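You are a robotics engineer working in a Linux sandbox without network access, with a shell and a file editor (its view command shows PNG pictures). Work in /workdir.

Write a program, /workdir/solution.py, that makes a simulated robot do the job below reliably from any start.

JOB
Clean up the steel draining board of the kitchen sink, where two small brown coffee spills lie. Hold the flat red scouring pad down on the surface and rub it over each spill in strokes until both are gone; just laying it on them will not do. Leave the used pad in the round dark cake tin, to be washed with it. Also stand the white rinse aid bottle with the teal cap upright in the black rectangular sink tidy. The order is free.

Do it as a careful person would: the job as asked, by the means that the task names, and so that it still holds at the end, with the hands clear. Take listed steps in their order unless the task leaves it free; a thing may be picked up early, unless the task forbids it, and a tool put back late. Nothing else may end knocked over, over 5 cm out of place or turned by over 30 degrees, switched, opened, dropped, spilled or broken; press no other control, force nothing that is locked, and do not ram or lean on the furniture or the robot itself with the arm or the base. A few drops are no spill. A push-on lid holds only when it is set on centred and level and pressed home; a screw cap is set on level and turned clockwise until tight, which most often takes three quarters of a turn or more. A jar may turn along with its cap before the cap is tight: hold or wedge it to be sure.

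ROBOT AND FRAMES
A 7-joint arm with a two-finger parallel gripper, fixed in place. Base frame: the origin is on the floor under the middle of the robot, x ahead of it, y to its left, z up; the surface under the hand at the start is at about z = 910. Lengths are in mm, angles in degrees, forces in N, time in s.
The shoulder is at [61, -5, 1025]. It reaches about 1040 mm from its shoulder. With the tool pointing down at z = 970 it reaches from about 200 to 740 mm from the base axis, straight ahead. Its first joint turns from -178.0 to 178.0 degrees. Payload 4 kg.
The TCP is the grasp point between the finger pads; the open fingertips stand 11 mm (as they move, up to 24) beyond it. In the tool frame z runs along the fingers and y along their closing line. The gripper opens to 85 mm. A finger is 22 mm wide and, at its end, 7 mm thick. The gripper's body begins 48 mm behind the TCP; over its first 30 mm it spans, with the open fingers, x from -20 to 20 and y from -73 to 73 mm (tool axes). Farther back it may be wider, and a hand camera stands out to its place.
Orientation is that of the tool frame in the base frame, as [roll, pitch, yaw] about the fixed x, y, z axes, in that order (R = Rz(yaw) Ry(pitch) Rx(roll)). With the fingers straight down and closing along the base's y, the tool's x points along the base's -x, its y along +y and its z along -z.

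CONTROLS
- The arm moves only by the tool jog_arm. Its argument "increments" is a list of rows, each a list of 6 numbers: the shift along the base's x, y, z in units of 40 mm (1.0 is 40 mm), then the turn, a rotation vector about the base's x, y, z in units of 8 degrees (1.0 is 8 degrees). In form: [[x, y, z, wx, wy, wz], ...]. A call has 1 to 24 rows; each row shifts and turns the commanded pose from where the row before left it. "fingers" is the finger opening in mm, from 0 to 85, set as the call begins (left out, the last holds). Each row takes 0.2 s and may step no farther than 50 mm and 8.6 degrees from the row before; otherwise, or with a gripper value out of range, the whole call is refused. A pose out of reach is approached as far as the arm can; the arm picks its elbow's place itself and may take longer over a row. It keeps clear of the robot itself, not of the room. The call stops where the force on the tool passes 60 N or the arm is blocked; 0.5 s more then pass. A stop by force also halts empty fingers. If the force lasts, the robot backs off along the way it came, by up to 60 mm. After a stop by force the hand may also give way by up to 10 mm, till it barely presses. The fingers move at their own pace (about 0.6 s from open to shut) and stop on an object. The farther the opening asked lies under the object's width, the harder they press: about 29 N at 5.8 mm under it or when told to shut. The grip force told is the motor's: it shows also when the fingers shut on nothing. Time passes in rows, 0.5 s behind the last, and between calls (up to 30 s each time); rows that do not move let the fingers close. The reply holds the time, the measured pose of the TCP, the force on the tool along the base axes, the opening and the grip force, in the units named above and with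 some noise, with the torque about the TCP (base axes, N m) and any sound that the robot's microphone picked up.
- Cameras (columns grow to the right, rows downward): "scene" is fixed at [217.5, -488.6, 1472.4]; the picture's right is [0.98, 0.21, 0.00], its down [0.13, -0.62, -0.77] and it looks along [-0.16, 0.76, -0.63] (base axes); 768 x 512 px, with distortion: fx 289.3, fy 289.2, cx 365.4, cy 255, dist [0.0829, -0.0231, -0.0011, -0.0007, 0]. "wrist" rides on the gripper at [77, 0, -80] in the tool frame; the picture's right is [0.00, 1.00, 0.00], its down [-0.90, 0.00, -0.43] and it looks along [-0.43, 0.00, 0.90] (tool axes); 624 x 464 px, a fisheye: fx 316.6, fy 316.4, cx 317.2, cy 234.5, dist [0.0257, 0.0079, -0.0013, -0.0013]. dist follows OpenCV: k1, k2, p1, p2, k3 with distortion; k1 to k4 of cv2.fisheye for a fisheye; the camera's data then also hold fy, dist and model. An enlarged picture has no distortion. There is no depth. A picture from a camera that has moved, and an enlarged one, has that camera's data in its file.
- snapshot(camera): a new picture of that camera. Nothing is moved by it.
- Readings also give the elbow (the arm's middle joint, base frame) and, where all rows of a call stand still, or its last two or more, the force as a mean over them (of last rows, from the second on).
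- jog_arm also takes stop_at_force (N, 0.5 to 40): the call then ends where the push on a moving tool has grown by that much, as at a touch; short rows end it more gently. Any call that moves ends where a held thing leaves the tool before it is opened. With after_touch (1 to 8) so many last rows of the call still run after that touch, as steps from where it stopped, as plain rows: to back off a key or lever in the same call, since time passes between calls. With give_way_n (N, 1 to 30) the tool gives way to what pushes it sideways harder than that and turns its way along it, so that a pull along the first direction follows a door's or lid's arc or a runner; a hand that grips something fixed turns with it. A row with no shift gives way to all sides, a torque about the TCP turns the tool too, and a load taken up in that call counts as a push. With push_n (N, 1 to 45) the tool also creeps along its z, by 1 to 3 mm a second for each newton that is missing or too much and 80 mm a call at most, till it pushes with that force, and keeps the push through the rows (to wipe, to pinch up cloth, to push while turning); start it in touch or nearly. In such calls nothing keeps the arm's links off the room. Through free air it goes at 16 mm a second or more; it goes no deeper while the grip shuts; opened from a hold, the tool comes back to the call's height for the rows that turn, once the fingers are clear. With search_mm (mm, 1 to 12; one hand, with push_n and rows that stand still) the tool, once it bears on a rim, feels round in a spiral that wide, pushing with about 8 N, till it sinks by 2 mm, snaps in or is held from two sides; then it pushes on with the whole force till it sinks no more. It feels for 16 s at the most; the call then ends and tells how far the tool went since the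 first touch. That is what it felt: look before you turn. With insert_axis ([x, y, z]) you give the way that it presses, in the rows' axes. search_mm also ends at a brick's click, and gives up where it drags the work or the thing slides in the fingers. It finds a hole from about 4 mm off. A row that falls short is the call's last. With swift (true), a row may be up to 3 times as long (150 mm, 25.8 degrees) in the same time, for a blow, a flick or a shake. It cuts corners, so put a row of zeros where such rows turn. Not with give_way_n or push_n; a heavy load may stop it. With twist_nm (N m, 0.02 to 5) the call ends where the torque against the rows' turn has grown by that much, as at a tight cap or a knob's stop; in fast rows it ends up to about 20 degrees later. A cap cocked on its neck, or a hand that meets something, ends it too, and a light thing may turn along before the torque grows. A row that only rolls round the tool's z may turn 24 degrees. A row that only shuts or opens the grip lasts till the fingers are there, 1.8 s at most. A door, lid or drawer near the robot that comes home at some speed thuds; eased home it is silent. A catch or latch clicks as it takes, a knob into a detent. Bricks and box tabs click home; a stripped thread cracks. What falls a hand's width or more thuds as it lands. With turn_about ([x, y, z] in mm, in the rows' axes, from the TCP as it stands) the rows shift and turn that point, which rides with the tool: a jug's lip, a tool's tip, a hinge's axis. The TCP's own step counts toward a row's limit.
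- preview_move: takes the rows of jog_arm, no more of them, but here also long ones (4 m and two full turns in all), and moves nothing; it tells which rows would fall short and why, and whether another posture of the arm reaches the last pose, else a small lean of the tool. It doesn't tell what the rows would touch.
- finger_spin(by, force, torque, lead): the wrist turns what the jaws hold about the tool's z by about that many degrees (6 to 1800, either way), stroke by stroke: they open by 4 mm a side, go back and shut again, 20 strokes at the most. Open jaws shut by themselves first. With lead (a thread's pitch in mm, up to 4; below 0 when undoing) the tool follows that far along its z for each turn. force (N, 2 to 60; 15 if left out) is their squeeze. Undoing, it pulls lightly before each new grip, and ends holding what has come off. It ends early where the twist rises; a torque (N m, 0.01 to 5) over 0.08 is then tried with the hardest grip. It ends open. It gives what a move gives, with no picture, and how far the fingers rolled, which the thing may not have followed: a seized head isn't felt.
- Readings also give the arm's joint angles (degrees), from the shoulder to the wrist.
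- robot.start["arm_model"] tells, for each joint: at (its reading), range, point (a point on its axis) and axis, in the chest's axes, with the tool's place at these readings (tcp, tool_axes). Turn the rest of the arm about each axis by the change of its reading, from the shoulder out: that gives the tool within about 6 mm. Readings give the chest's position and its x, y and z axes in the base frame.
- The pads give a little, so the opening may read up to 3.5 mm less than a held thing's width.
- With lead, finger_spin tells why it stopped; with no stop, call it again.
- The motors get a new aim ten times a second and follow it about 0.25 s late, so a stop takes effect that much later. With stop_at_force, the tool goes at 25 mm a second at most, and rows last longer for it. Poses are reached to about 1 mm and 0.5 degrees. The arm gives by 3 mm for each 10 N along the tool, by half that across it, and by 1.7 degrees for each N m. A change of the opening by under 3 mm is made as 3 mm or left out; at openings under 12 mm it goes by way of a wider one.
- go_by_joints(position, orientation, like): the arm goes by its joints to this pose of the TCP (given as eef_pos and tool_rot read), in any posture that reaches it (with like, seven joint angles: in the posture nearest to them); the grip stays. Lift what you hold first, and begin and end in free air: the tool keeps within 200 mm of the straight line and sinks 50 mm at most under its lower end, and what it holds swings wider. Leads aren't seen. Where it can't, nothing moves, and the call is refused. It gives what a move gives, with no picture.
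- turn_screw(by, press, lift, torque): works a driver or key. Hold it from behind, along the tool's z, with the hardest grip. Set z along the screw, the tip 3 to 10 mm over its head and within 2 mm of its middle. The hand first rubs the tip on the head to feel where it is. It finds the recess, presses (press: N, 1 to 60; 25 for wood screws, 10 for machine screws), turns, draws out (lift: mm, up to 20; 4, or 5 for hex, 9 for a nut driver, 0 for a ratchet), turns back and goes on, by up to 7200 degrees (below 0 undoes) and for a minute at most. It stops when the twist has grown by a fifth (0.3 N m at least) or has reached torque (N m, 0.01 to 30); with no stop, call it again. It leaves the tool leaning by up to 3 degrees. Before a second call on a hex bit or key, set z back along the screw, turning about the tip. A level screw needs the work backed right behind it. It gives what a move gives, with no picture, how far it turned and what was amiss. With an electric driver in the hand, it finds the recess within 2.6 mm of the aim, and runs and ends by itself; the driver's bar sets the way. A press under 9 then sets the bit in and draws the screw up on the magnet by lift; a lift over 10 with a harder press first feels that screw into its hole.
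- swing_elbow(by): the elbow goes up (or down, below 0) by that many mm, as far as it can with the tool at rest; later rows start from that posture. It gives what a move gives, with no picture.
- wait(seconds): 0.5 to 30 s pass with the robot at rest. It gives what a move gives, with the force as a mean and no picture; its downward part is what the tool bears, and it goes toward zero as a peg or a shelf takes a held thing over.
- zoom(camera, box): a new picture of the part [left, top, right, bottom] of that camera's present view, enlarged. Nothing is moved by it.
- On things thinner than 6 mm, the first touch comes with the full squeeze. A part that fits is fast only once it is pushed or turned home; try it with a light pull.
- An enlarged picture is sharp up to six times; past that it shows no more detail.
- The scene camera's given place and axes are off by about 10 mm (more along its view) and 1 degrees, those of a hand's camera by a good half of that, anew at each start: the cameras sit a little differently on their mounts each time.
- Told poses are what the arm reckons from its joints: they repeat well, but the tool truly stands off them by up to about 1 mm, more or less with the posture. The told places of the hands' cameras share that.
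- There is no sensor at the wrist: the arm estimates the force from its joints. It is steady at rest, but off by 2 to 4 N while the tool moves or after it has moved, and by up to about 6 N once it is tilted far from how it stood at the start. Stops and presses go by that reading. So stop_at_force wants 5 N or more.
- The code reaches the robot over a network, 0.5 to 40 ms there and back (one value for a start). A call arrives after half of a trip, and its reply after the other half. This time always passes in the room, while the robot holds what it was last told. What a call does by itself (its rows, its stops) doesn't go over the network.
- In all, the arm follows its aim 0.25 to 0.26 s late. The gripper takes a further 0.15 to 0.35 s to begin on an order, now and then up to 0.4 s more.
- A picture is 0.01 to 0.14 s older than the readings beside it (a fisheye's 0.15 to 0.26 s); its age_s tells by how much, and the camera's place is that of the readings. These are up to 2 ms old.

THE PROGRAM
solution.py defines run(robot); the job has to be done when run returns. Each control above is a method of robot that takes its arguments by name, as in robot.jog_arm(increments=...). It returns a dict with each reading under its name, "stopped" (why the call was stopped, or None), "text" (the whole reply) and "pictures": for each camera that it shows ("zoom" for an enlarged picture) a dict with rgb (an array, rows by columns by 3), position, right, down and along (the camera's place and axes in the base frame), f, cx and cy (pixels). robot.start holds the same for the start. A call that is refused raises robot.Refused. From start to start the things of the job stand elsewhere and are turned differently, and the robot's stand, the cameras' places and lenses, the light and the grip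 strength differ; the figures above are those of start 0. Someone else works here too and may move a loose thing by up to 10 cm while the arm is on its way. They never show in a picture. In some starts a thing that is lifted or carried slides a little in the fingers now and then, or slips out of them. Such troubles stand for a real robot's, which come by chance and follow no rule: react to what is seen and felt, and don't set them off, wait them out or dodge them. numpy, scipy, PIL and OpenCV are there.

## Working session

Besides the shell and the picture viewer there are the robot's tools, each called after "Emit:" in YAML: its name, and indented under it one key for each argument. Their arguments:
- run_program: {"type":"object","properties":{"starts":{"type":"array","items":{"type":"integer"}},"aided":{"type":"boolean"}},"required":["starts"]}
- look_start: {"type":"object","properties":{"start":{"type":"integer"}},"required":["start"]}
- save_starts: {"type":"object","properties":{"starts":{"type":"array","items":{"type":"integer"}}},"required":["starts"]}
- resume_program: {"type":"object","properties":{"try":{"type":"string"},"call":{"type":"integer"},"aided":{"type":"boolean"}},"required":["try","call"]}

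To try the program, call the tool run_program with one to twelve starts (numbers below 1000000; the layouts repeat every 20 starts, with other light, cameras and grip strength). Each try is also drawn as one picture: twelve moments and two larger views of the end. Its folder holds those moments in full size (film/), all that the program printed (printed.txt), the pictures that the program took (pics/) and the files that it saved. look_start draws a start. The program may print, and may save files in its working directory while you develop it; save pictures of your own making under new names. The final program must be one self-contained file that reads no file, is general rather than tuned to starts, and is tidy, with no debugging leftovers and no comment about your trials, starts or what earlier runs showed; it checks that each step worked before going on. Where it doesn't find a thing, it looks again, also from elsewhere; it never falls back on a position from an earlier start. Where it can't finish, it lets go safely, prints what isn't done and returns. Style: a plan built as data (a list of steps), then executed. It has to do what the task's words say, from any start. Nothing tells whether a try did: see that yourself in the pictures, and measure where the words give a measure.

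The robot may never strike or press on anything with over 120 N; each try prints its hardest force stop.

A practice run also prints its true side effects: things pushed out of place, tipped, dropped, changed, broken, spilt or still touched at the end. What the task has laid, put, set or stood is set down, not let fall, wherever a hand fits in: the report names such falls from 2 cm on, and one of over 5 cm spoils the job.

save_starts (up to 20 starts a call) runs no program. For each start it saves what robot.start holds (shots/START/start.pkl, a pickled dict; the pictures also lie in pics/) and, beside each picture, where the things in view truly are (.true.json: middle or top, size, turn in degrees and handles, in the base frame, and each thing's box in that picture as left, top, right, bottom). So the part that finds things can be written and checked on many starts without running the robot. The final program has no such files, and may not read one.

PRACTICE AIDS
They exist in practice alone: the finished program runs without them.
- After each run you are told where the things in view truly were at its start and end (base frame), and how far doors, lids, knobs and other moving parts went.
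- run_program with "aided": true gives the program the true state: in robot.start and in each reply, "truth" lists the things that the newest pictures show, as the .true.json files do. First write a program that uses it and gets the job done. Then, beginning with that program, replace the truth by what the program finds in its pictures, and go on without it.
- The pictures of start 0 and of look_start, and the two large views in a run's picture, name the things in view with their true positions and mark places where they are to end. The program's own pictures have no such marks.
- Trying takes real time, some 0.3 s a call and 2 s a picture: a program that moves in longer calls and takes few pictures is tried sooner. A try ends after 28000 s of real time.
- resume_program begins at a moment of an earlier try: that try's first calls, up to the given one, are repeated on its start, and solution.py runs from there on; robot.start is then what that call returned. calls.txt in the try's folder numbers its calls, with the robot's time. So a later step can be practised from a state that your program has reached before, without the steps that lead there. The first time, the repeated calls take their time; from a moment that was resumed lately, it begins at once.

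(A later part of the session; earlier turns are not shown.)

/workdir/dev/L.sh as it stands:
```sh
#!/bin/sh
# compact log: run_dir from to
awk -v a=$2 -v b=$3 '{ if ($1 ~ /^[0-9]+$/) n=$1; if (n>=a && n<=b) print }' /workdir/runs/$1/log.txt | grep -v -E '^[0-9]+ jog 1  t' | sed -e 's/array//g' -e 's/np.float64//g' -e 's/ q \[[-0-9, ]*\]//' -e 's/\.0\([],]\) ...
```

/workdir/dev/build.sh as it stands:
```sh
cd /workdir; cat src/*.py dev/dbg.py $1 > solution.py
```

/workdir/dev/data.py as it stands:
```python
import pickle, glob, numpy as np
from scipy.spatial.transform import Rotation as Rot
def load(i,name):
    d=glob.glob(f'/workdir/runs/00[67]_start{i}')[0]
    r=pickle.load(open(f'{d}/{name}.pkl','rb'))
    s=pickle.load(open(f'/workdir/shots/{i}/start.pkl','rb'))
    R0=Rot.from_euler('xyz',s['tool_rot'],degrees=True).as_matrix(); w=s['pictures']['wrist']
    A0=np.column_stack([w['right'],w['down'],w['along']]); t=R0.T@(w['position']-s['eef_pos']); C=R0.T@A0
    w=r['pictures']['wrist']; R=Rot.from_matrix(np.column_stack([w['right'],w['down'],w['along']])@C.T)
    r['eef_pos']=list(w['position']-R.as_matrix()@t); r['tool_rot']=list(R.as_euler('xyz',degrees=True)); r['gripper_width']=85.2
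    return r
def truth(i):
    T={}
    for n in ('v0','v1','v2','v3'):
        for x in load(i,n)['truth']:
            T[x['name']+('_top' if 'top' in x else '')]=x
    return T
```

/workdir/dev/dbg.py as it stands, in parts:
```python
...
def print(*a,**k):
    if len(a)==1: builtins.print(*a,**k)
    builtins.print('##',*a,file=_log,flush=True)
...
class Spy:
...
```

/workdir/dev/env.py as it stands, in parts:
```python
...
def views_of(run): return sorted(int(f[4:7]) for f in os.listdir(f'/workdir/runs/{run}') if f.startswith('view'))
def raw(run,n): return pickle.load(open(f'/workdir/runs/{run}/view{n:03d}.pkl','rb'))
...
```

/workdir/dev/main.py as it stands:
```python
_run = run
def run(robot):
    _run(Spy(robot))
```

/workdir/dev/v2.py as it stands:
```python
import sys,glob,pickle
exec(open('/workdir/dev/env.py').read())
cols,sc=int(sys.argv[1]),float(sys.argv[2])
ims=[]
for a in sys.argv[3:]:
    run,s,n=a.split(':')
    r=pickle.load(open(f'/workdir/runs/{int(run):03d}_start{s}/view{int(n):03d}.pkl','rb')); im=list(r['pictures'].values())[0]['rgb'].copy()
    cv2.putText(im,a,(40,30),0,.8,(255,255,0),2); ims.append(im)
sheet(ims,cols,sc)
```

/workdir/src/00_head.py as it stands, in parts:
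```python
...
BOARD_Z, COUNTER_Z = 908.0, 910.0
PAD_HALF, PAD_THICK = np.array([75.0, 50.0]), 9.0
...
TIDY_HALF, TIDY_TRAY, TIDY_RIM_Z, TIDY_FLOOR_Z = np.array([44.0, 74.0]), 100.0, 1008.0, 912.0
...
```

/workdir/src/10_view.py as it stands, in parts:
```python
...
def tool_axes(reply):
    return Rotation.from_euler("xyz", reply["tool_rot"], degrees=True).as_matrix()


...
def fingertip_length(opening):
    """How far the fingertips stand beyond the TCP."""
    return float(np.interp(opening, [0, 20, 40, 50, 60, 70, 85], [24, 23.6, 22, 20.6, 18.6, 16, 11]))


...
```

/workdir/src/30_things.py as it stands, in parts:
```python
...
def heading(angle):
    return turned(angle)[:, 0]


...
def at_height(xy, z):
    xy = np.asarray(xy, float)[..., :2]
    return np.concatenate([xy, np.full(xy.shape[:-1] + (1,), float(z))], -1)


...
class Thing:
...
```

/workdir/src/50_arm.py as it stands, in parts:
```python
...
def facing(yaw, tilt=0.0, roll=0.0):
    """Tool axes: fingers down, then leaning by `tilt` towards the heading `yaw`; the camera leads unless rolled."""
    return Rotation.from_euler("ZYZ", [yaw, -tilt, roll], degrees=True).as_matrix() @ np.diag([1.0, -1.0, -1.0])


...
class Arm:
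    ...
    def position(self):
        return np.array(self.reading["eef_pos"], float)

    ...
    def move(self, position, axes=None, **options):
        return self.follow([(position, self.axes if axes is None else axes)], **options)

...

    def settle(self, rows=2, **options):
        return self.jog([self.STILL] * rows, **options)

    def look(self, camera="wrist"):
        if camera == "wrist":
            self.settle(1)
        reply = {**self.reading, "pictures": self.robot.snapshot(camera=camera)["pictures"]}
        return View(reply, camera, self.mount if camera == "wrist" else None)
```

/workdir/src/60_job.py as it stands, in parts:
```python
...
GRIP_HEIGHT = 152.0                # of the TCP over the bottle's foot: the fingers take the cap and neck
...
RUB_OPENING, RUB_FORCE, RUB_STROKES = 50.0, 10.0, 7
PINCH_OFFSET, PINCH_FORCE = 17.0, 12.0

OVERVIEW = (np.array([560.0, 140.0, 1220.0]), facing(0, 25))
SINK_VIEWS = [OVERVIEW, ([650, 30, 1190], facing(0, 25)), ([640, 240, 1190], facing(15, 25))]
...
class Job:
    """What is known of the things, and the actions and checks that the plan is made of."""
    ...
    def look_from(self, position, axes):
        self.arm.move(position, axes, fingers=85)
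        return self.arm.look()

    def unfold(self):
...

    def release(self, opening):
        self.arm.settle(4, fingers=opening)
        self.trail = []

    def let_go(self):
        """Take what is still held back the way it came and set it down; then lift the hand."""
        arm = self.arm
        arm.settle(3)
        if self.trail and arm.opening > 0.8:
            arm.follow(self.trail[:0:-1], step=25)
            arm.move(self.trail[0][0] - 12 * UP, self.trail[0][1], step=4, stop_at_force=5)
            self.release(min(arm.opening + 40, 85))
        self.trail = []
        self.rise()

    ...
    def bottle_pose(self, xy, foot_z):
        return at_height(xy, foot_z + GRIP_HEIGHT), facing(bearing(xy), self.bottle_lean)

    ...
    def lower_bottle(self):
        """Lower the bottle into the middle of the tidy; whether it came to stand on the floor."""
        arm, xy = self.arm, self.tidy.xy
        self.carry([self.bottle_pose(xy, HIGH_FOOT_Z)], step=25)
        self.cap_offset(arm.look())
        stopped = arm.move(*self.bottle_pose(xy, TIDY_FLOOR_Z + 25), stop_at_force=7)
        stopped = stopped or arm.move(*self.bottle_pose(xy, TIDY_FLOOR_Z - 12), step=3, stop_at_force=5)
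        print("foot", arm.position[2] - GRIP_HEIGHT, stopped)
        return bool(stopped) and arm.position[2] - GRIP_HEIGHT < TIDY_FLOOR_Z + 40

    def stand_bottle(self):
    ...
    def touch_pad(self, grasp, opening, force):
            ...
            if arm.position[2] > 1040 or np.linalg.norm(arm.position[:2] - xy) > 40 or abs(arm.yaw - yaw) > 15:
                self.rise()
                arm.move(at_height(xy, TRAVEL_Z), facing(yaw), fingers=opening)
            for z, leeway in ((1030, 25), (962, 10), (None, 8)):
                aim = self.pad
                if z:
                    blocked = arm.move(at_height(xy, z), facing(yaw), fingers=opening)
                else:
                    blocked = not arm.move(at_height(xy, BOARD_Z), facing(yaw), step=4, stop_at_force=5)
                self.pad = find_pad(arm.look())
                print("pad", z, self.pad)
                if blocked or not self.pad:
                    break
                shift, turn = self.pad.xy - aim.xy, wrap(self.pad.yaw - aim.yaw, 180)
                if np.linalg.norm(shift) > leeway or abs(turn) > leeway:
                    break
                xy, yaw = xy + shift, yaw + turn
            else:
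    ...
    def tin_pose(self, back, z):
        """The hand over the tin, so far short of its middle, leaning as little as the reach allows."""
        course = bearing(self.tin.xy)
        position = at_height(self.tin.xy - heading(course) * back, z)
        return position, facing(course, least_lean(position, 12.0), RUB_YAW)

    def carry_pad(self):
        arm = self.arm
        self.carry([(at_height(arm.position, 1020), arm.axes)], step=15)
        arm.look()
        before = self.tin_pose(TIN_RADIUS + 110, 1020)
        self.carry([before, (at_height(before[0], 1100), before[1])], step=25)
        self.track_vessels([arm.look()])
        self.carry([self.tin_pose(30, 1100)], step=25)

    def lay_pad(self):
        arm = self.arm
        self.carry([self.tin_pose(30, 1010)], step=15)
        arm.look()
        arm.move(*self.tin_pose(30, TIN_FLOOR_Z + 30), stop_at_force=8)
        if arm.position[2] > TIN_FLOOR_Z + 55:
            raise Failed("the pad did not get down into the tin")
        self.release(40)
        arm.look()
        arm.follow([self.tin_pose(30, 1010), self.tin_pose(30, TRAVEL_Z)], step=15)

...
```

View /workdir/dev/o.png

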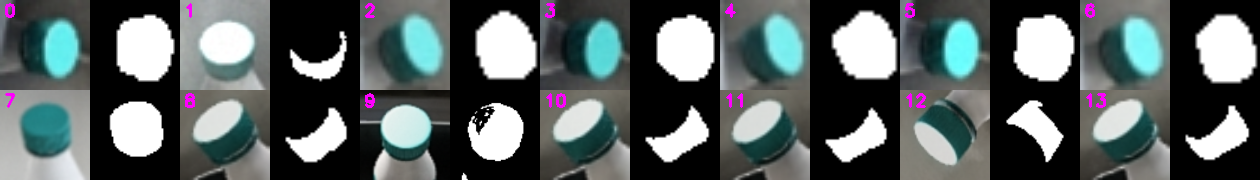

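```bash
cd /workdir; python - <<'E'
p='src/50_arm.py'; s=open(p).read()
s=s.replace('''    def settle(self''','''    def feel_down(self, position, axes, below, force=5.0, step=4.0):
        """Go down towards a pose until something is felt; whether that was below a height.
        The force reading wanders, so a stop that comes too soon is put to the test again."""
        for _ in range(3):
            if not self.move(position, axes, step=step, stop_at_force=force):
                return False
            if self.position[2] < below:
                return True
        return False

    def settle(self''')
open(p,'w').write(s)
p='src/60_job.py'; s=open(p).read()
s=s.replace('''    def release(self, opening):
        self.arm.settle(4, fingers=opening)
        self.trail = []
''','''    def release(self, opening):
        """Open in stages, so that the thing comes to rest before the fingers move away."""
        held = self.arm.opening
        for width in (held + 6, held + 12, opening):
            self.arm.settle(3, fingers=min(width, opening))
        self.trail = []
''')
s=s.replace("self.release(min(arm.opening + 40, 85))","self.release(85)")
s=s.replace('''        stopped = arm.move(*self.bottle_pose(xy, TIDY_FLOOR_Z + 25), stop_at_force=7)
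        stopped = stopped or arm.move(*self.bottle_pose(xy, TIDY_FLOOR_Z - 12), step=3, stop_at_force=5)
        print("foot", arm.position[2] - GRIP_HEIGHT, stopped)
        return bool(stopped) and arm.position[2] - GRIP_HEIGHT < TIDY_FLOOR_Z + 40
''','''        arm.move(*self.bottle_pose(xy, TIDY_FLOOR_Z + 25), stop_at_force=7)
        stands = arm.feel_down(*self.bottle_pose(xy, TIDY_FLOOR_Z - 12), TIDY_FLOOR_Z + GRIP_HEIGHT + 5, step=3)
        print("foot", arm.position[2] - GRIP_HEIGHT, stands)
        return stands or (arm.reading["stopped"] and arm.position[2] - GRIP_HEIGHT < TIDY_FLOOR_Z + 40)
''')
s=s.replace('''                    blocked = not arm.move(at_height(xy, BOARD_Z), facing(yaw), step=4, stop_at_force=5)
''','''                    on_pad = BOARD_Z + PAD_THICK + fingertip_length(opening) + 2
                    blocked = not arm.feel_down(at_height(xy, BOARD_Z), facing(yaw), on_pad)
''')
s=s.replace("self.tin_pose(30,","self.tin_pose(TIN_BACK,").replace("self.release(40)","arm.look()\n        self.release(85)")
s=s.replace("PINCH_OFFSET, PINCH_FORCE = 17.0, 12.0\n","PINCH_OFFSET, PINCH_FORCE = 17.0, 12.0\nTIN_BACK = 5.0                     # the pinched pad springs open away from the robot\n")
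open(p,'w').write(s)
E
cat > dev/x1.py <<'E'
def setup(robot):
    r=Spy(robot); job=Job(r); job.arm.reading=robot.start
    job.arm.look()
    T=r.truth; t=T['sink tidy']
    job.tin=Thing(np.array(T['cake tin']['centre'][:2])+[0,1]); job.tidy=Thing(np.array(t['centre'][:2])-27*heading(t['yaw']),t['yaw'])
    return r,job
def run(robot):
    r,job=setup(robot)
    job.carry_pad(); job.lay_pad(); job.arm.look()
E
sh dev/build.sh dev/x1.py; grep -n -B3 "## pinch" runs/013_start34/log.txt | cut -c1-150
```

```text
161-130 jog 4 {'push_n': 12.0} t 179.2 p [565.2, 176.4, 919.4] r [-179, 0, -91] F [0.9, -1.1, 10.1] w 86.4 3.9 q [17, 36, -2, 79, 1, 63, -111]  
162-131 jog 6 {'fingers': 0, 'push_n': 12.0} t 185.7 p [567.9, 176.4, 935.6] r [-179, 0, -91] F [5.0, -0.8, 11.7] w 6.6 13.3 q [17, 35, -2, 77, 1, 65,
163-132 jog 4  t 187.3 p [563.0, 176.4, 966.7] r [180, 0, -91] F [-0.1, -0.7, -1.3] w 6.6 12.0 q [18, 34, -2, 73, 1, 72, -111]  
164:## pinch 6.6
```

Emit:
resume_program:
  try: "013_start34"
  call: 132
  aided: true

```text
start 34: the program ran to its end; ended at 212 s after 23 calls; force stops 0; side effects: none; picture: runs/016_start34/film.png
truly, at the start (base frame, mm): rinse aid bottle middle [328.0, 518.0, 994.0], turned -142.0 degrees; scouring pad middle [558.0, 130.0, 913.0], turned 180.0 degrees; cake tin top [772.0, 340.0, 915.0], turned 180.0 degrees
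truly, at the end (base frame, mm): rinse aid bottle middle [800.0, 100.0, 996.0], turned 163.0 degrees; sink tidy top [803.0, 100.0, 912.0], turned 174.0 degrees; scouring pad middle [781.0, 344.0, 920.0]; cake tin top [770.0, 339.0, 915.0], turned 180.0 degrees; cake tin middle [770.0, 338.0, 949.0], turned 180.0 degrees; lid middle [800.0, 100.0, 1075.0], turned 163.0 degrees; pot plant middle [1023.0, 446.0, 1311.0], turned 180.0 degrees; lid middle [820.0, 620.0, 1056.0], turned -120.0 degrees; sink tidy middle [776.0, 103.0, 958.0], turned 174.0 degrees; cleaning wipes tub middle [820.0, 620.0, 984.0], turned -120.0 degrees; soap dispenser pump middle [912.0, 20.0, 1071.0], slid to -0.0 (shut 0.0, open 13.0); soap dispenser middle [912.0, 10.0, 981.0], turned -90.0 degrees; hand gel bottle middle [1025.0, 0.0, 1166.0], turned -90.0 degrees
truly, parts that move: soap dispenser pump slides from 0 (shut) to 13 (open) mm: -0 at the start, -0 to -0 on the way, -0 at the end; kitchen sink tap spout turns from 0 (shut) to 60 (open) degrees: 0 at the start, 0 to 0 on the way, 0 at the end; cutlery top drawer slides from 0 (shut) to 390 (open) mm: 0 at the start, 0 to 0 on the way, 0 at the end; kitchen window catch turns from 0 (shut) to 90 (open) degrees: 0 at the start, 0 to 0 on the way, 0 at the end
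```

```bash
cd /workdir; d=$(ls runs | tail -1); dev/L.sh $d 8 40 300 | sed "s/('rinse aid[^)]*), //; s/, ('sink[^)]*)//"; python dev/v2.py 2 1 $(ls runs/$d | grep view | tail -4 | sed "s/view0*/16:34:/; s/.pkl//")
```

```text
8 snap [('scouring ', [588, 251, 1072], [[581, 174, 1087], [647, 199, 1037], [580, 328, 1038], [525, 293, 1093]], None), ('cake tin', [772, 338, 949], 180, 2)]
## track <768.2,339.3 yaw 1 s 0.42> None
9 jog 9  t 195.5 p [763.6, 337.3, 1100.8] r [-149, 0, -64] F [-1.9, -1.3, 0.3] w 6.3 11.4  
10 jog 7  t 197.6 p [763.7, 337.7, 1009.1] r [-156, 0, -64] F [-1.5, -0.6, -0.7] w 6.3 11.5  
12 snap [('scouring ', [779, 345, 985], [[769, 267, 990], [844, 297, 958], [783, 427, 964], [713, 388, 995]], None), ('cake tin', [772, 338, 949], 180, 2)]
13 jog 2 {'stop_at_force': 8} t 201.5 p [763.3, 336.8, 944.3] r [-160, 0, -65] F [-1.6, -1.5, 0.5] w 6.3 12.4  
15 snap [('scouring ', [780, 345, 930], [[766, 266, 921], [853, 302, 922], [785, 429, 929], [711, 382, 944]], None), ('cake tin', [772, 338, 949], 180, 2)]
16 jog 3 {'fingers': 12.6} t 203.6 p [763.2, 336.7, 944.4] r [-160, 0, -65] F [-1.2, -1.2, 0.1] w 13.3 2.2  
17 jog 3 {'fingers': 18.6} t 205.0 p [763.2, 336.7, 944.5] r [-160, 0, -65] F [-1, -1.4, -0.2] w 18.9 2.1  
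18 jog 3 {'fingers': 85} t 206.9 p [763.4, 336.7, 944] r [-160, 0, -65] F [-0.3, -1.4, -0.2] w 85.0 0.1  
20 snap [('scouring ', [781, 344, 920], [[771, 256, 920], [858, 301, 922], [790, 432, 920], [703, 387, 918]], None), ('cake tin', [770, 338, 949], 180, 2)]
21 jog 14  t 211.0 p [763.9, 337.2, 1134.8] r [-145, 0, -64] F [-0.7, -1.6, -0.7] w 85.0 0.1  
23 snap [('scouring ', [781, 344, 920], [[771, 256, 920], [858, 301, 922], [790, 432, 920], [703, 387, 918]], None), ('cake tin', [770, 338, 949], 180, 2)]
```

View /workdir/dev/o.png

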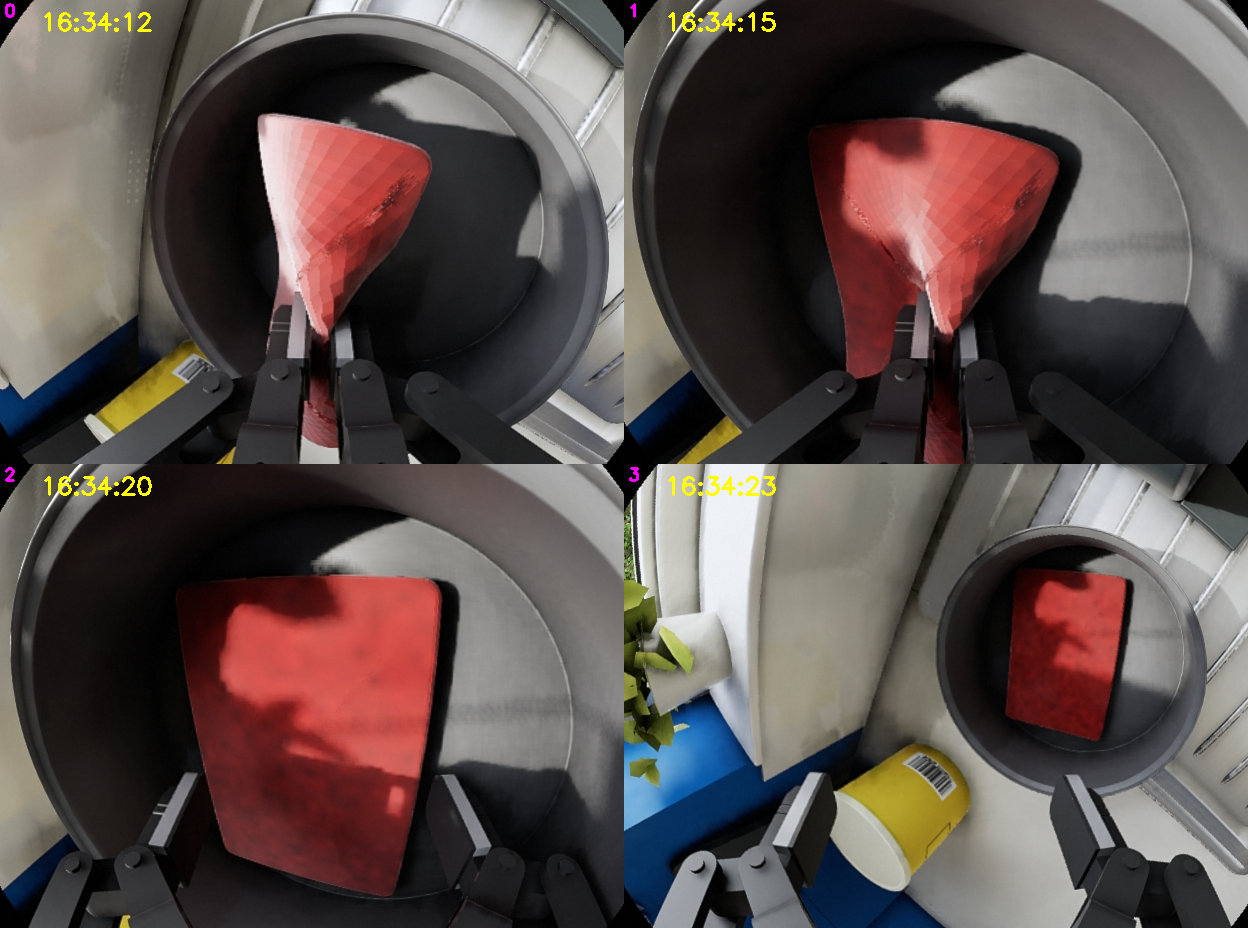

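```bash
cd /workdir; sed -i 's/^TIN_BACK = 5.0 /TIN_BACK = 8.0 /' src/60_job.py; sh dev/build.sh dev/main.py; cat > dev/slides.py <<'E'
exec(open('/workdir/dev/env.py').read())
for p in sys.argv[1:]:
  for d in sorted(glob.glob(f'/workdir/runs/{p}_*')):
    run=os.path.basename(d); B=[];P=[]; moved=[]; last={}
    for n in views_of(run):
        r=raw(run,n); T={x['name']:x for x in r['truth'] or [] if 'centre' in x}; tcp=np.array(r['eef_pos']); w=r['gripper_width']
        held=r['grip_force']>4
        if held and 20<w<36 and 'rinse aid bottle' in T: b=T['rinse aid bottle']; B.append(f"{(b['centre']-tcp).round().astype(int)}{b['tilt']}")
        if held and w<15 and 'scouring pad' in T: P.append(f"{((T['scouring pad']['centre']-tcp)@tool_axes(r)).round().astype(int)}{w}")
        for k in ('rinse aid bottle','scouring pad','sink tidy','cake tin'):
            if k in T:
                c=np.array(T[k]['centre'])
                if k in last and np.linalg.norm(c-last[k][0])>12 and not held and not last[k][1] and tcp[2]>950 and last[k][2]>950 and n-last[k][3]<5: moved.append((k[:8],n,(c-last[k][0]).astype(int).tolist()))
                last[k]=(c,held,tcp[2],n)
    print(run,' '.join(B),'|',' '.join(P),'|',moved)
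E
python dev/slides.py 013
```

```text
013_start21 [  0   0 -68]0 [  0   0 -68]0 [  0  -1 -68]0 [  0  -1 -68]0 | [-2 -1 23]5.0 [-2 -1 24]5.0 [-1 -1 24]5.0 | []
013_start22 [  0   0 -68]0 [ -1  -1 -67]0 [ -1   0 -68]0 [ -1   0 -67]0 | [ 0 -6 29]4.8 [ 0 -5 29]4.8 [-1 -6 30]4.5 | []
013_start24 [  0   1 -68]0 [  0   0 -68]0 [  0  -1 -68]1 [  1   0 -68]0 | [ 0 -6 27]5.2 [ 0 -7 28]5.2 [ 0 -7 28]5.2 | []
013_start27 [  0   0 -68]0 [  0  -1 -68]1 [  0  -2 -68]1 [  0  -1 -69]0 | [ 0 -5 30]5.2 [ 0 -5 31]5.2 [ 0 -4 31]5.2 | []
013_start29 [ -2   0 -69]0 [ -1   0 -68]1 [  0   0 -68]0 [  0   0 -69]0 | [-2 -4 28]6.3 [-2 -4 28]6.3 [-2 -4 28]6.3 | []
013_start30 [  0  -1 -69]0 [ -1   0 -69]0 [ -2   0 -69]0 [ -1   0 -69]0 | [ 1 -5 29]6.5 [ 1 -6 29]6.5 [ 2 -9 27]6.5 | [('scouring', 189, [46, 59, 0])]
013_start31 [ -1   0 -67]0 [ -1   1 -67]0 [  0   0 -67]0 [  0   0 -68]0 | [-2 -5 31]6.5 [-1 -5 30]6.1 [-1 -5 31]6.1 | []
013_start32 [  0   1 -68]0 [  0   1 -68]0 [  1   0 -67]0 [  1   0 -68]0 | [-1 -6 30]6.4 [ 0 -4 31]6.4 [ 0 -5 30]6.4 | []
013_start34 [  0   0 -69]0 [  0   0 -69]0 [ -1   0 -69]0 [  0   0 -69]0 | [ 1 -5 29]6.3 [ 0 -5 29]6.3 [ 1 -6 30]6.3 | []
013_start36 [  1   0 -68]0 [  0   0 -69]0 [  1   0 -68]0 [  1   0 -68]0 | [ 0 -6 30]6.0 [-1 -6 30]6.0 [-1 -6 30]6.0 | [('scouring', 60, [24, -91, 0])]
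013_start37 [ -1   1 -68]0 [  0   1 -68]0 [  0   1 -68]1 [  1   0 -68]0 | [ 3 -1 22]5.9 [ 3  0 23]5.9 [ 3 -1 23]5.9 | []
013_start39 [  0   1 -68]0 [  0   1 -68]0 [  1   1 -68]0 [  1   0 -68]0 [  2   1 -66]1 [  1   0 -65]1 [  1   1 -66]1 [  1   1 -65]0 | [ 0 -5 27]6.5 [ 0 -5 27]6.5 [ 0 -5 27]6.5 | []
```

Emit:
run_program:
  starts: [40,43,45,46,48,53,55,58,50,57,59,41]
  aided: true

```text
start 40: the program ran to its end; ended at 211 s after 159 calls; force stops 0; side effects: none; picture: runs/017_start40/film.png
truly, at the start (base frame, mm): rinse aid bottle middle [334.0, 423.0, 994.0], turned 33.0 degrees; scouring pad middle [508.0, 30.0, 913.0], turned 180.0 degrees; cake tin top [722.0, 239.0, 915.0], turned 180.0 degrees; sink tidy middle [695.0, 2.0, 958.0], turned 102.0 degrees
truly, at the end (base frame, mm): rinse aid bottle middle [699.0, -25.0, 996.0], turned -27.0 degrees; scouring pad middle [730.0, 241.0, 920.0]; cake tin top [722.0, 239.0, 915.0], turned 180.0 degrees; lid middle [699.0, -25.0, 1075.0], turned -27.0 degrees; cake tin middle [722.0, 238.0, 949.0], turned 180.0 degrees; sink tidy middle [695.0, 2.0, 958.0], turned 102.0 degrees; soap dispenser pump middle [862.0, -80.0, 1071.0], slid to -0.0 (shut 0.0, open 13.0)
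truly, parts that move: soap dispenser pump slides from 0 (shut) to 13 (open) mm: -0 at the start, -0 to -0 on the way, -0 at the end; kitchen sink tap spout turns from 0 (shut) to 60 (open) degrees: 0 at the start, 0 to 0 on the way, 0 at the end; kitchen window catch turns from 0 (shut) to 90 (open) degrees: 0 at the start, 0 to 0 on the way, 0 at the end
The job is done.

start 43: the program ran to its end; ended at 225 s after 171 calls; force stops 0; side effects: none; picture: runs/017_start43/film.png
truly, at the start (base frame, mm): rinse aid bottle middle [256.0, 451.0, 994.0], turned 123.0 degrees; scouring pad middle [508.0, 80.0, 913.0], turned 180.0 degrees; cake tin top [722.0, 290.0, 915.0], turned 180.0 degrees; lid middle [256.0, 451.0, 1073.0], turned 123.0 degrees
truly, at the end (base frame, mm): rinse aid bottle middle [733.0, 29.0, 996.0], turned 59.0 degrees; scouring pad middle [730.0, 293.0, 920.0]; cake tin top [720.0, 289.0, 915.0], turned 180.0 degrees; lid middle [733.0, 29.0, 1075.0], turned 59.0 degrees; sink tidy middle [708.0, 25.0, 958.0], turned -175.0 degrees; cake tin middle [720.0, 288.0, 949.0], turned 180.0 degrees; soap dispenser pump middle [862.0, -30.0, 1071.0], slid to -0.0 (shut 0.0, open 13.0); soap dispenser middle [862.0, -40.0, 981.0], turned -90.0 degrees
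truly, parts that move: soap dispenser pump slides from 0 (shut) to 13 (open) mm: -0 at the start, -0 to -0 on the way, -0 at the end; kitchen sink tap spout turns from 0 (shut) to 60 (open) degrees: 0 at the start, 0 to 0 on the way, 0 at the end
The job is done.

start 45: the program ran to its end; ended at 218 s after 161 calls; force stops 0; side effects: none; picture: runs/017_start45/film.png
truly, at the start (base frame, mm): rinse aid bottle middle [551.0, 692.0, 994.0], turned 69.0 degrees; scouring pad middle [564.0, 91.0, 913.0], turned 161.0 degrees; cake tin top [772.0, 289.0, 915.0], turned 180.0 degrees; sink tidy middle [748.0, 18.0, 958.0], turned -180.0 degrees
truly, at the end (base frame, mm): rinse aid bottle middle [774.0, 18.0, 996.0], turned 16.0 degrees; scouring pad middle [777.0, 291.0, 920.0]; cake tin top [767.0, 287.0, 915.0], turned 180.0 degrees; lid middle [774.0, 18.0, 1075.0], turned 16.0 degrees; sink tidy middle [748.0, 18.0, 958.0], turned -180.0 degrees; cake tin middle [767.0, 286.0, 949.0], turned 180.0 degrees; soap dispenser pump middle [912.0, -31.0, 1071.0], slid to -0.0 (shut 0.0, open 13.0)
truly, parts that move: soap dispenser pump slides from 0 (shut) to 13 (open) mm: -0 at the start, -0 to -0 on the way, -0 at the end; kitchen sink tap spout turns from 0 (shut) to 60 (open) degrees: 0 at the start, 0 to 0 on the way, 0 at the end; kitchen window catch turns from 0 (shut) to 90 (open) degrees: 0 at the start, 0 to 0 on the way, 0 at the end; kitchen sink tap lever turns from 0 (shut) to 40 (open) degrees: -0 at the start, -0 to -0 on the way, -0 at the end
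The job is done.

start 46: the program ran to its end; ended at 213 s after 160 calls; force stops 0; side effects: none; picture: runs/017_start46/film.png
truly, at the start (base frame, mm): rinse aid bottle middle [401.0, 522.0, 994.0], turned 118.0 degrees; scouring pad middle [558.0, 130.0, 913.0], turned 180.0 degrees; cake tin top [772.0, 339.0, 915.0], turned 180.0 degrees; lid middle [401.0, 522.0, 1073.0], turned 118.0 degrees
truly, at the end (base frame, mm): rinse aid bottle middle [746.0, 81.0, 996.0], turned 68.0 degrees; scouring pad middle [780.0, 342.0, 920.0]; cake tin top [771.0, 339.0, 915.0], turned 180.0 degrees; lid middle [746.0, 81.0, 1075.0], turned 68.0 degrees; sink tidy middle [761.0, 108.0, 958.0], turned 70.0 degrees; soap dispenser pump middle [912.0, 19.0, 1071.0], slid to -0.0 (shut 0.0, open 13.0); cake tin middle [771.0, 337.0, 949.0], turned 180.0 degrees
truly, parts that move: soap dispenser pump slides from 0 (shut) to 13 (open) mm: -0 at the start, -0 to -0 on the way, -0 at the end; kitchen sink tap spout turns from 0 (shut) to 60 (open) degrees: 0 at the start, 0 to 0 on the way, 0 at the end
The job is done.

start 48: the program ran to its end; ended at 217 s after 160 calls; force stops 0; side effects: none; picture: runs/017_start48/film.png
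truly, at the start (base frame, mm): rinse aid bottle middle [284.0, 583.0, 994.0], turned 119.0 degrees; scouring pad middle [508.0, 130.0, 913.0], turned 180.0 degrees; cake tin top [722.0, 339.0, 915.0], turned 180.0 degrees; sink tidy middle [709.0, 106.0, 958.0], turned 130.0 degrees
truly, at the end (base frame, mm): rinse aid bottle middle [724.0, 87.0, 996.0], turned 57.0 degrees; scouring pad middle [731.0, 344.0, 920.0]; cake tin top [722.0, 339.0, 915.0], turned 180.0 degrees; lid middle [724.0, 87.0, 1075.0], turned 57.0 degrees; sink tidy middle [709.0, 106.0, 958.0], turned 130.0 degrees; soap dispenser pump middle [862.0, 20.0, 1071.0], slid to -0.0 (shut 0.0, open 13.0); cake tin middle [722.0, 338.0, 949.0], turned 180.0 degrees; soap dispenser middle [862.0, 10.0, 981.0], turned -90.0 degrees; hand gel bottle middle [975.0, 0.0, 1166.0], turned -90.0 degrees
truly, parts that move: soap dispenser pump slides from 0 (shut) to 13 (open) mm: -0 at the start, -0 to -0 on the way, -0 at the end; kitchen sink tap spout turns from 0 (shut) to 60 (open) degrees: 0 at the start, 0 to 0 on the way, 0 at the end
The job is done.

start 53: the program ran to its end; ended at 210 s after 159 calls; force stops 0; side effects: none; picture: runs/017_start53/film.png
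truly, at the start (base frame, mm): rinse aid bottle middle [427.0, 529.0, 994.0], turned -57.0 degrees; scouring pad middle [560.0, 120.0, 913.0], turned -105.0 degrees; cake tin top [772.0, 339.0, 915.0], turned 180.0 degrees
truly, at the end (base frame, mm): rinse aid bottle middle [779.0, 118.0, 996.0], turned -103.0 degrees; scouring pad middle [780.0, 342.0, 920.0]; cake tin top [770.0, 338.0, 915.0], turned 180.0 degrees; lid middle [779.0, 118.0, 1075.0], turned -103.0 degrees; sink tidy middle [767.0, 92.0, 958.0], turned -113.0 degrees; soap dispenser pump middle [912.0, 19.0, 1071.0], slid to -0.0 (shut 0.0, open 13.0); cake tin middle [770.0, 337.0, 949.0], turned 180.0 degrees
truly, parts that move: soap dispenser pump slides from 0 (shut) to 13 (open) mm: -0 at the start, -0 to -0 on the way, -0 at the end; kitchen sink tap spout turns from 0 (shut) to 60 (open) degrees: 0 at the start, 0 to 0 on the way, 0 at the end; kitchen window catch turns from 0 (shut) to 90 (open) degrees: 0 at the start, 0 to 0 on the way, 0 at the end
The job is done.

start 55: the program ran to its end; ended at 205 s after 160 calls; force stops 0; side effects: none; picture: runs/017_start55/film.png
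truly, at the start (base frame, mm): rinse aid bottle middle [322.0, 460.0, 994.0], turned -79.0 degrees; scouring pad middle [515.0, 18.0, 913.0], turned 121.0 degrees; cake tin top [722.0, 239.0, 915.0], turned 180.0 degrees; lid middle [322.0, 460.0, 1073.0], turned -79.0 degrees; cake tin middle [722.0, 238.0, 949.0], turned 180.0 degrees
truly, at the end (base frame, mm): rinse aid bottle middle [731.0, -35.0, 996.0], turned -143.0 degrees; sink tidy top [729.0, -32.0, 912.0], turned 164.0 degrees; scouring pad middle [731.0, 242.0, 920.0]; cake tin top [722.0, 239.0, 915.0], turned 180.0 degrees; lid middle [731.0, -35.0, 1075.0], turned -143.0 degrees; cake tin middle [722.0, 238.0, 949.0], turned 180.0 degrees; sink tidy middle [703.0, -25.0, 958.0], turned 164.0 degrees; soap dispenser pump middle [862.0, -80.0, 1071.0], slid to -0.0 (shut 0.0, open 13.0)
truly, parts that move: soap dispenser pump slides from 0 (shut) to 13 (open) mm: -0 at the start, -0 to -0 on the way, -0 at the end; kitchen sink tap spout turns from 0 (shut) to 60 (open) degrees: 0 at the start, 0 to 0 on the way, 0 at the end; cutlery top drawer slides from 0 (shut) to 390 (open) mm: 0 at the start, 0 to 0 on the way, 0 at the end; kitchen window catch turns from 0 (shut) to 90 (open) degrees: 0 at the start, 0 to 0 on the way, 0 at the end; kitchen sink tap lever turns from 0 (shut) to 40 (open) degrees: -0 at the start, -0 to -0 on the way, -0 at the end
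The job is done.

start 58: the program ran to its end; ended at 222 s after 171 calls; force stops 0; side effects: none; picture: runs/017_start58/film.png
truly, at the start (base frame, mm): rinse aid bottle middle [446.0, 463.0, 994.0], turned 43.0 degrees; sink tidy top [719.0, 71.0, 912.0], turned -170.0 degrees; scouring pad middle [508.0, 80.0, 913.0], turned 180.0 degrees; cake tin top [722.0, 290.0, 915.0], turned 180.0 degrees; lid middle [446.0, 463.0, 1073.0], turned 43.0 degrees
truly, at the end (base frame, mm): rinse aid bottle middle [718.0, 72.0, 996.0], turned -1.0 degrees; sink tidy top [719.0, 71.0, 912.0], turned -170.0 degrees; scouring pad middle [731.0, 293.0, 920.0]; cake tin top [722.0, 290.0, 915.0], turned 180.0 degrees; lid middle [718.0, 72.0, 1075.0], turned -1.0 degrees; sink tidy middle [692.0, 66.0, 958.0], turned -170.0 degrees; cake tin middle [722.0, 288.0, 949.0], turned 180.0 degrees; soap dispenser pump middle [862.0, -30.0, 1071.0], slid to -0.0 (shut 0.0, open 13.0); soap dispenser middle [862.0, -40.0, 981.0], turned -90.0 degrees
truly, parts that move: soap dispenser pump slides from 0 (shut) to 13 (open) mm: -0 at the start, -0 to -0 on the way, -0 at the end; kitchen sink tap spout turns from 0 (shut) to 60 (open) degrees: 0 at the start, 0 to 0 on the way, 0 at the end
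The job is done.

start 50: the program ran to its end; ended at 212 s after 160 calls; force stops 0; side effects: none; picture: runs/017_start50/film.png
truly, at the start (base frame, mm): rinse aid bottle middle [669.0, 590.0, 994.0], turned -65.0 degrees; sink tidy top [820.0, 120.0, 912.0], turned 180.0 degrees; scouring pad middle [575.0, 129.0, 913.0], turned -116.0 degrees; cake tin top [772.0, 339.0, 915.0], turned 180.0 degrees
truly, at the end (base frame, mm): rinse aid bottle middle [819.0, 119.0, 996.0], turned -100.0 degrees; scouring pad middle [775.0, 339.0, 920.0]; cake tin top [766.0, 336.0, 915.0], turned 180.0 degrees; lid middle [819.0, 119.0, 1075.0], turned -100.0 degrees; sink tidy middle [793.0, 120.0, 958.0], turned 180.0 degrees; soap dispenser pump middle [912.0, 19.0, 1071.0], slid to -0.0 (shut 0.0, open 13.0); cake tin middle [766.0, 335.0, 949.0], turned 180.0 degrees
truly, parts that move: soap dispenser pump slides from 0 (shut) to 13 (open) mm: -0 at the start, -0 to -0 on the way, -0 at the end; kitchen sink tap spout turns from 0 (shut) to 60 (open) degrees: 0 at the start, 0 to 0 on the way, 0 at the end; kitchen window catch turns from 0 (shut) to 90 (open) degrees: 0 at the start, 0 to 0 on the way, 0 at the end
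The job is done.

start 57: the program ran to its end; ended at 213 s after 158 calls; force stops 0; side effects: none; picture: runs/017_start57/film.png
truly, at the start (base frame, mm): rinse aid bottle middle [530.0, 454.0, 994.0], turned -100.0 degrees; sink tidy top [679.0, -28.0, 912.0], turned 16.0 degrees; scouring pad middle [517.0, 20.0, 913.0], turned 107.0 degrees; cake tin top [722.0, 239.0, 915.0], turned 180.0 degrees; lid middle [530.0, 454.0, 1073.0], turned -100.0 degrees; cake tin middle [722.0, 238.0, 949.0], turned 180.0 degrees
truly, at the end (base frame, mm): rinse aid bottle middle [679.0, -28.0, 996.0], turned -146.0 degrees; sink tidy top [679.0, -28.0, 912.0], turned 16.0 degrees; scouring pad middle [729.0, 242.0, 920.0]; cake tin top [719.0, 239.0, 915.0], turned -180.0 degrees; lid middle [679.0, -28.0, 1075.0], turned -146.0 degrees; cake tin middle [719.0, 237.0, 949.0], turned -180.0 degrees; sink tidy middle [705.0, -21.0, 958.0], turned 16.0 degrees; soap dispenser pump middle [862.0, -80.0, 1071.0], slid to -0.0 (shut 0.0, open 13.0)
truly, parts that move: soap dispenser pump slides from 0 (shut) to 13 (open) mm: -0 at the start, -0 to -0 on the way, -0 at the end; kitchen sink tap spout turns from 0 (shut) to 60 (open) degrees: 0 at the start, 0 to 0 on the way, 0 at the end
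The job is done.

start 59: the program ran to its end; ended at 211 s after 160 calls; force stops 0; side effects: none; picture: runs/017_start59/film.png
truly, at the start (base frame, mm): rinse aid bottle middle [455.0, 624.0, 994.0], turned 157.0 degrees; scouring pad middle [490.0, 26.0, 913.0], turned -82.0 degrees; cake tin top [729.0, 170.0, 913.0], turned 90.0 degrees; cake tin middle [729.0, 170.0, 947.0], turned 90.0 degrees; sink tidy middle [741.0, -55.0, 959.0], turned 173.0 degrees
truly, at the end (base frame, mm): rinse aid bottle middle [768.0, -60.0, 997.0], turned 95.0 degrees; scouring pad middle [740.0, 174.0, 918.0]; cake tin top [729.0, 170.0, 913.0], turned 90.0 degrees; lid middle [768.0, -61.0, 1077.0], turned 95.0 degrees; cake tin middle [729.0, 170.0, 947.0], turned 90.0 degrees; sink tidy middle [742.0, -56.0, 959.0], turned 173.0 degrees; soap dispenser pump middle [862.0, -80.0, 1071.0], slid to -0.0 (shut 0.0, open 13.0)
truly, parts that move: soap dispenser pump slides from 0 (shut) to 13 (open) mm: -0 at the start, -0 to -0 on the way, -0 at the end; kitchen sink tap spout turns from 0 (shut) to 60 (open) degrees: 0 at the start, 0 to 0 on the way, 0 at the end; kitchen sink tap lever turns from 0 (shut) to 40 (open) degrees: -0 at the start, -0 to -0 on the way, -0 at the end
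The job is done.

start 41: the program ran to its end; ended at 211 s after 160 calls; force stops 0; side effects: none; picture: runs/017_start41/film.png
truly, at the start (base frame, mm): rinse aid bottle middle [431.0, 540.0, 994.0], turned 141.0 degrees; scouring pad middle [508.0, 130.0, 913.0], turned 180.0 degrees; cake tin top [722.0, 339.0, 915.0], turned 180.0 degrees; lid middle [431.0, 540.0, 1073.0], turned 141.0 degrees; cake tin middle [722.0, 338.0, 949.0], turned 180.0 degrees
truly, at the end (base frame, mm): rinse aid bottle middle [686.0, 77.0, 996.0], turned 92.0 degrees; scouring pad middle [732.0, 345.0, 920.0]; cake tin top [722.0, 339.0, 915.0], turned 180.0 degrees; lid middle [686.0, 77.0, 1075.0], turned 92.0 degrees; sink tidy middle [701.0, 102.0, 958.0], turned 68.0 degrees; soap dispenser pump middle [862.0, 20.0, 1071.0], slid to -0.0 (shut 0.0, open 13.0); cake tin middle [722.0, 338.0, 949.0], turned 180.0 degrees; soap dispenser middle [862.0, 10.0, 981.0], turned -90.0 degrees; lid middle [975.0, 0.0, 1215.0], turned -90.0 degrees; hand gel bottle middle [975.0, 0.0, 1166.0], turned -90.0 degrees
truly, parts that move: soap dispenser pump slides from 0 (shut) to 13 (open) mm: -0 at the start, -0 to -0 on the way, -0 at the end; kitchen sink tap spout turns from 0 (shut) to 60 (open) degrees: 0 at the start, 0 to 0 on the way, 0 at the end; kitchen window catch turns from 0 (shut) to 90 (open) degrees: 0 at the start, 0 to 0 on the way, 0 at the end
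The job is done.
```

```bash
cd /workdir; python dev/slides.py 017; cat > dev/ends.py <<'E'
import sys,glob,cv2,numpy as np,os
ims=[]
for p in sys.argv[1:]:
  for d in sorted(glob.glob(f'/workdir/runs/{p}_*')):
    im=cv2.imread(d+'/film.png')[600:1000,690:1230]; im=cv2.resize(im,None,fx=.78,fy=.78,interpolation=cv2.INTER_AREA)
    cv2.putText(im,os.path.basename(d),(8,300),0,.6,(0,255,255),2); ims.append(im)
while len(ims)%3: ims.append(ims[0]*0)
cv2.imwrite('/workdir/dev/o.png',np.vstack([np.hstack(ims[i:i+3]) for i in range(0,len(ims),3)]))
E
python dev/ends.py 017; grep -h "stains\|survey" runs/017_*/log.txt | sed 's/array//g' | cut -c1-170
```

```text
017_start40 [  1   1 -68]0 [  2   1 -68]1 [  1  -1 -67]1 [  1  -1 -68]0 | [ 1 -5 28]5.9 [ 0 -7 27]5.5 [ 1 -6 28]5.5 [ 1 -9 19]5.5 | []
017_start41 [  0  -1 -68]0 [  0  -1 -68]0 [  0   0 -68]1 [ -1  -1 -68]0 | [ 0 -6 30]5.3 [ 1 -5 30]5.3 [ 1 -5 29]5.3 [ 0 -9 21]5.3 | []
017_start43 [  1   0 -68]0 [  1   1 -68]0 [  1   0 -67]0 [  0  -1 -67]0 | [ 1 -6 29]6.0 [ 0 -5 29]5.6 [ 0 -6 30]5.6 [  0 -10  20]5.6 | [('scouring', 62, [6, -72, 0])]
017_start45 [  0  -1 -68]0 [  0  -1 -68]0 [  0  -1 -68]0 [  0  -1 -69]0 | [-1 -5 30]4.8 [-1 -5 30]4.8 [ 0 -4 31]4.8 [ -1 -10  22]4.8 | []
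017_start46 [  0   1 -68]0 [  1   1 -69]0 [  0   1 -68]0 [  2   1 -68]0 | [ 0 -2 25]6.8 [ 0 -2 25]6.8 [ 1 -1 25]6.8 [ 0 -6 19]6.8 | []
017_start48 [  0   0 -68]0 [  0   1 -68]0 [  0   0 -68]0 [  0   1 -68]0 | [ 1 -5 28]6.4 [ 1 -5 28]6.4 [ 1 -6 27]6.4 [  1 -11  19]6.4 | []
017_start50 [  0   0 -68]0 [  1   0 -68]1 [  1   0 -68]0 [  0  -1 -68]1 | [ 1 -8 25]6.0 [ 1 -8 26]6.0 [ 1 -8 27]6.0 [  2 -11  19]6.0 | []
017_start53 [  2   0 -69]1 [  2   1 -68]1 [  1  -1 -68]1 [  1  -1 -69]1 | [-2 -4 30]8.0 [-3 -3 31]8.0 [-2 -3 31]8.0 [ -2 -11  22]8.0 | []
017_start55 [ -2  -1 -68]0 [  0  -1 -68]1 [ -2   0 -68]1 [ -1   0 -68]0 | [ 0 -2 30]6.7 [ 0 -3 30]6.7 [ 0 -3 30]6.5 [-1 -8 20]6.5 | []
017_start57 [ -1   0 -68]0 [ -1   0 -69]0 [  0   0 -68]0 [ -1   0 -69]0 | [ 0 -3 24]4.3 [ 0 -3 24]4.3 [ 0 -3 24]4.3 [ 1 -5 17]4.0 | []
017_start58 [ -1   1 -68]0 [  0   1 -68]1 [  0   0 -68]1 [  0   1 -68]0 | [ 1 -3 23]5.6 [ 0 -2 24]5.6 [ 1 -2 24]5.6 [ 0 -6 17]5.6 | [('scouring', 62, [14, -27, 0])]
017_start59 [  1   0 -68]0 [  0   0 -68]0 [  0   0 -68]0 [  0  -1 -68]0 | [ 0 -3 24]6.9 [ 0 -2 23]6.9 [ 0 -3 23]6.9 [ 0 -5 17]6.9 | []
## survey <719.7,236.9 yaw 2 s 0.59> <698.3,-26.7 yaw 103 s 0.80>
## stains [(([508. , -78.4]), ([566. , -22.4]), 2628), (([502. , 177.6]), ([564. , 225.6]), 2392)] <521.4,71.6 yaw -90 s 1.00>
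## stains [] <526.4,75.8 yaw -88 s 1.00>
## survey <720.3,338.9 yaw -1 s 0.59> <688.4,78.7 yaw 69 s 0.74>
## stains [(([508. ,  25.2]), ([566. ,  81.2]), 2680), (([504. , 279.2]), ([564. , 329.2]), 2364)] <524.7,179.1 yaw -88 s 1.00>
## stains [] <528.2,172.1 yaw -80 s 1.00>
## survey <719.4,287.4 yaw -3 s 0.57> <731.2,29.6 yaw 5 s 0.63>
## stains [(([496. , -85.7]), ([580. , -41.7]), 2660), (([502. , 228.3]), ([564. , 276.3]), 2408)] <521.6,124.9 yaw -90 s 1.00>
## stains [] <526.7,126.1 yaw 90 s 1.00>
## survey <771.9,288.5 yaw 0 s 0.55> <775.1,20.8 yaw 0 s 0.66>
## stains [(([560. , -28.8]), ([618. ,  27.2]), 2620), (([554. , 227.2]), ([616. , 277.2]), 2456)] <576.8,124.2 yaw 89 s 1.00>
## stains [] <582.7,127.0 yaw 89 s 1.00>
## survey <767.5,336.4 yaw 4 s 0.54> <746.8,82.5 yaw 70 s 0.71>
## stains [(([556. ,  23.1]), ([614. ,  83.1]), 2776), (([550. , 279.1]), ([612. , 327.1]), 2384)] <567.7,177.5 yaw -87 s 1.00>
## stains [] <571.2,175.9 yaw -89 s 1.00>
## survey <719.8,337.0 yaw -2 s 0.58> <722.2,85.6 yaw 130 s 0.74>
## stains [(([508. ,  22.3]), ([566. ,  78.3]), 2624), (([502. , 278.3]), ([564. , 326.3]), 2428)] <522.3,178.1 yaw 90 s 1.00>
## stains [] <528.4,174.8 yaw -90 s 1.00>
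## survey <772.2,337.4 yaw 2 s 0.54> <818.4,118.1 yaw 0 s 0.67>
## stains [(([553.6, 276.8]), ([615.6, 326.8]), 2420), (([555.6,  16.8]), ([623.6,  64.8]), 1960)] <579.7,171.4 yaw 87 s 1.00>
## stains [] <581.7,172.4 yaw 87 s 1.00>
## survey <772.0,338.5 yaw 2 s 0.52> <776.1,118.2 yaw 67 s 0.62>
## stains [(([552. , 277.5]), ([622. , 329.5]), 2588), (([558. ,  17.5]), ([626. ,  71.5]), 1900)] <585.1,174.4 yaw 89 s 1.00>
## stains [] <590.5,175.4 yaw 89 s 1.00>
## survey <724.9,237.2 yaw -0 s 0.57> <731.5,-33.9 yaw 165 s 0.69>
## stains [(([504. , 177.1]), ([568. , 225.1]), 2396), (([528. , -90.9]), ([578. , -46.9]), 1428)] <537.5,61.5 yaw -84 s 1.00>
## stains [] <545.0,64.4 yaw -89 s 1.00>
## survey <722.5,237.2 yaw 2 s 0.57> <679.1,-30.4 yaw 16 s 0.69>
## stains [(([504.3, 173.5]), ([570.3, 227.5]), 2604), (([514.3, -94.5]), ([576.3, -50.5]), 1712)] <522.4,61.1 yaw -87 s 1.00>
## stains [] <525.2,61.6 yaw -87 s 1.00>
## survey <722.5,288.2 yaw -4 s 0.56> <719.9,69.6 yaw 9 s 0.62>
## stains [(([502., -66.]), ([580.,   4.]), 3888), (([504., 228.]), ([566., 278.]), 2484)] <526.7,125.0 yaw 89 s 1.00>
## stains [] <532.4,123.8 yaw 87 s 1.00>
## survey <727.9,171.5 yaw 0 s 0.44> <767.3,-54.5 yaw 173 s 0.65>
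## stains [(([502. , 177.9]), ([566. , 227.9]), 2452), (([510. , -80.1]), ([568. , -34.1]), 1960)] <526.8,74.1 yaw -89 s 1.00>
## stains [] <535.2,72.8 yaw 86 s 1.00>
```

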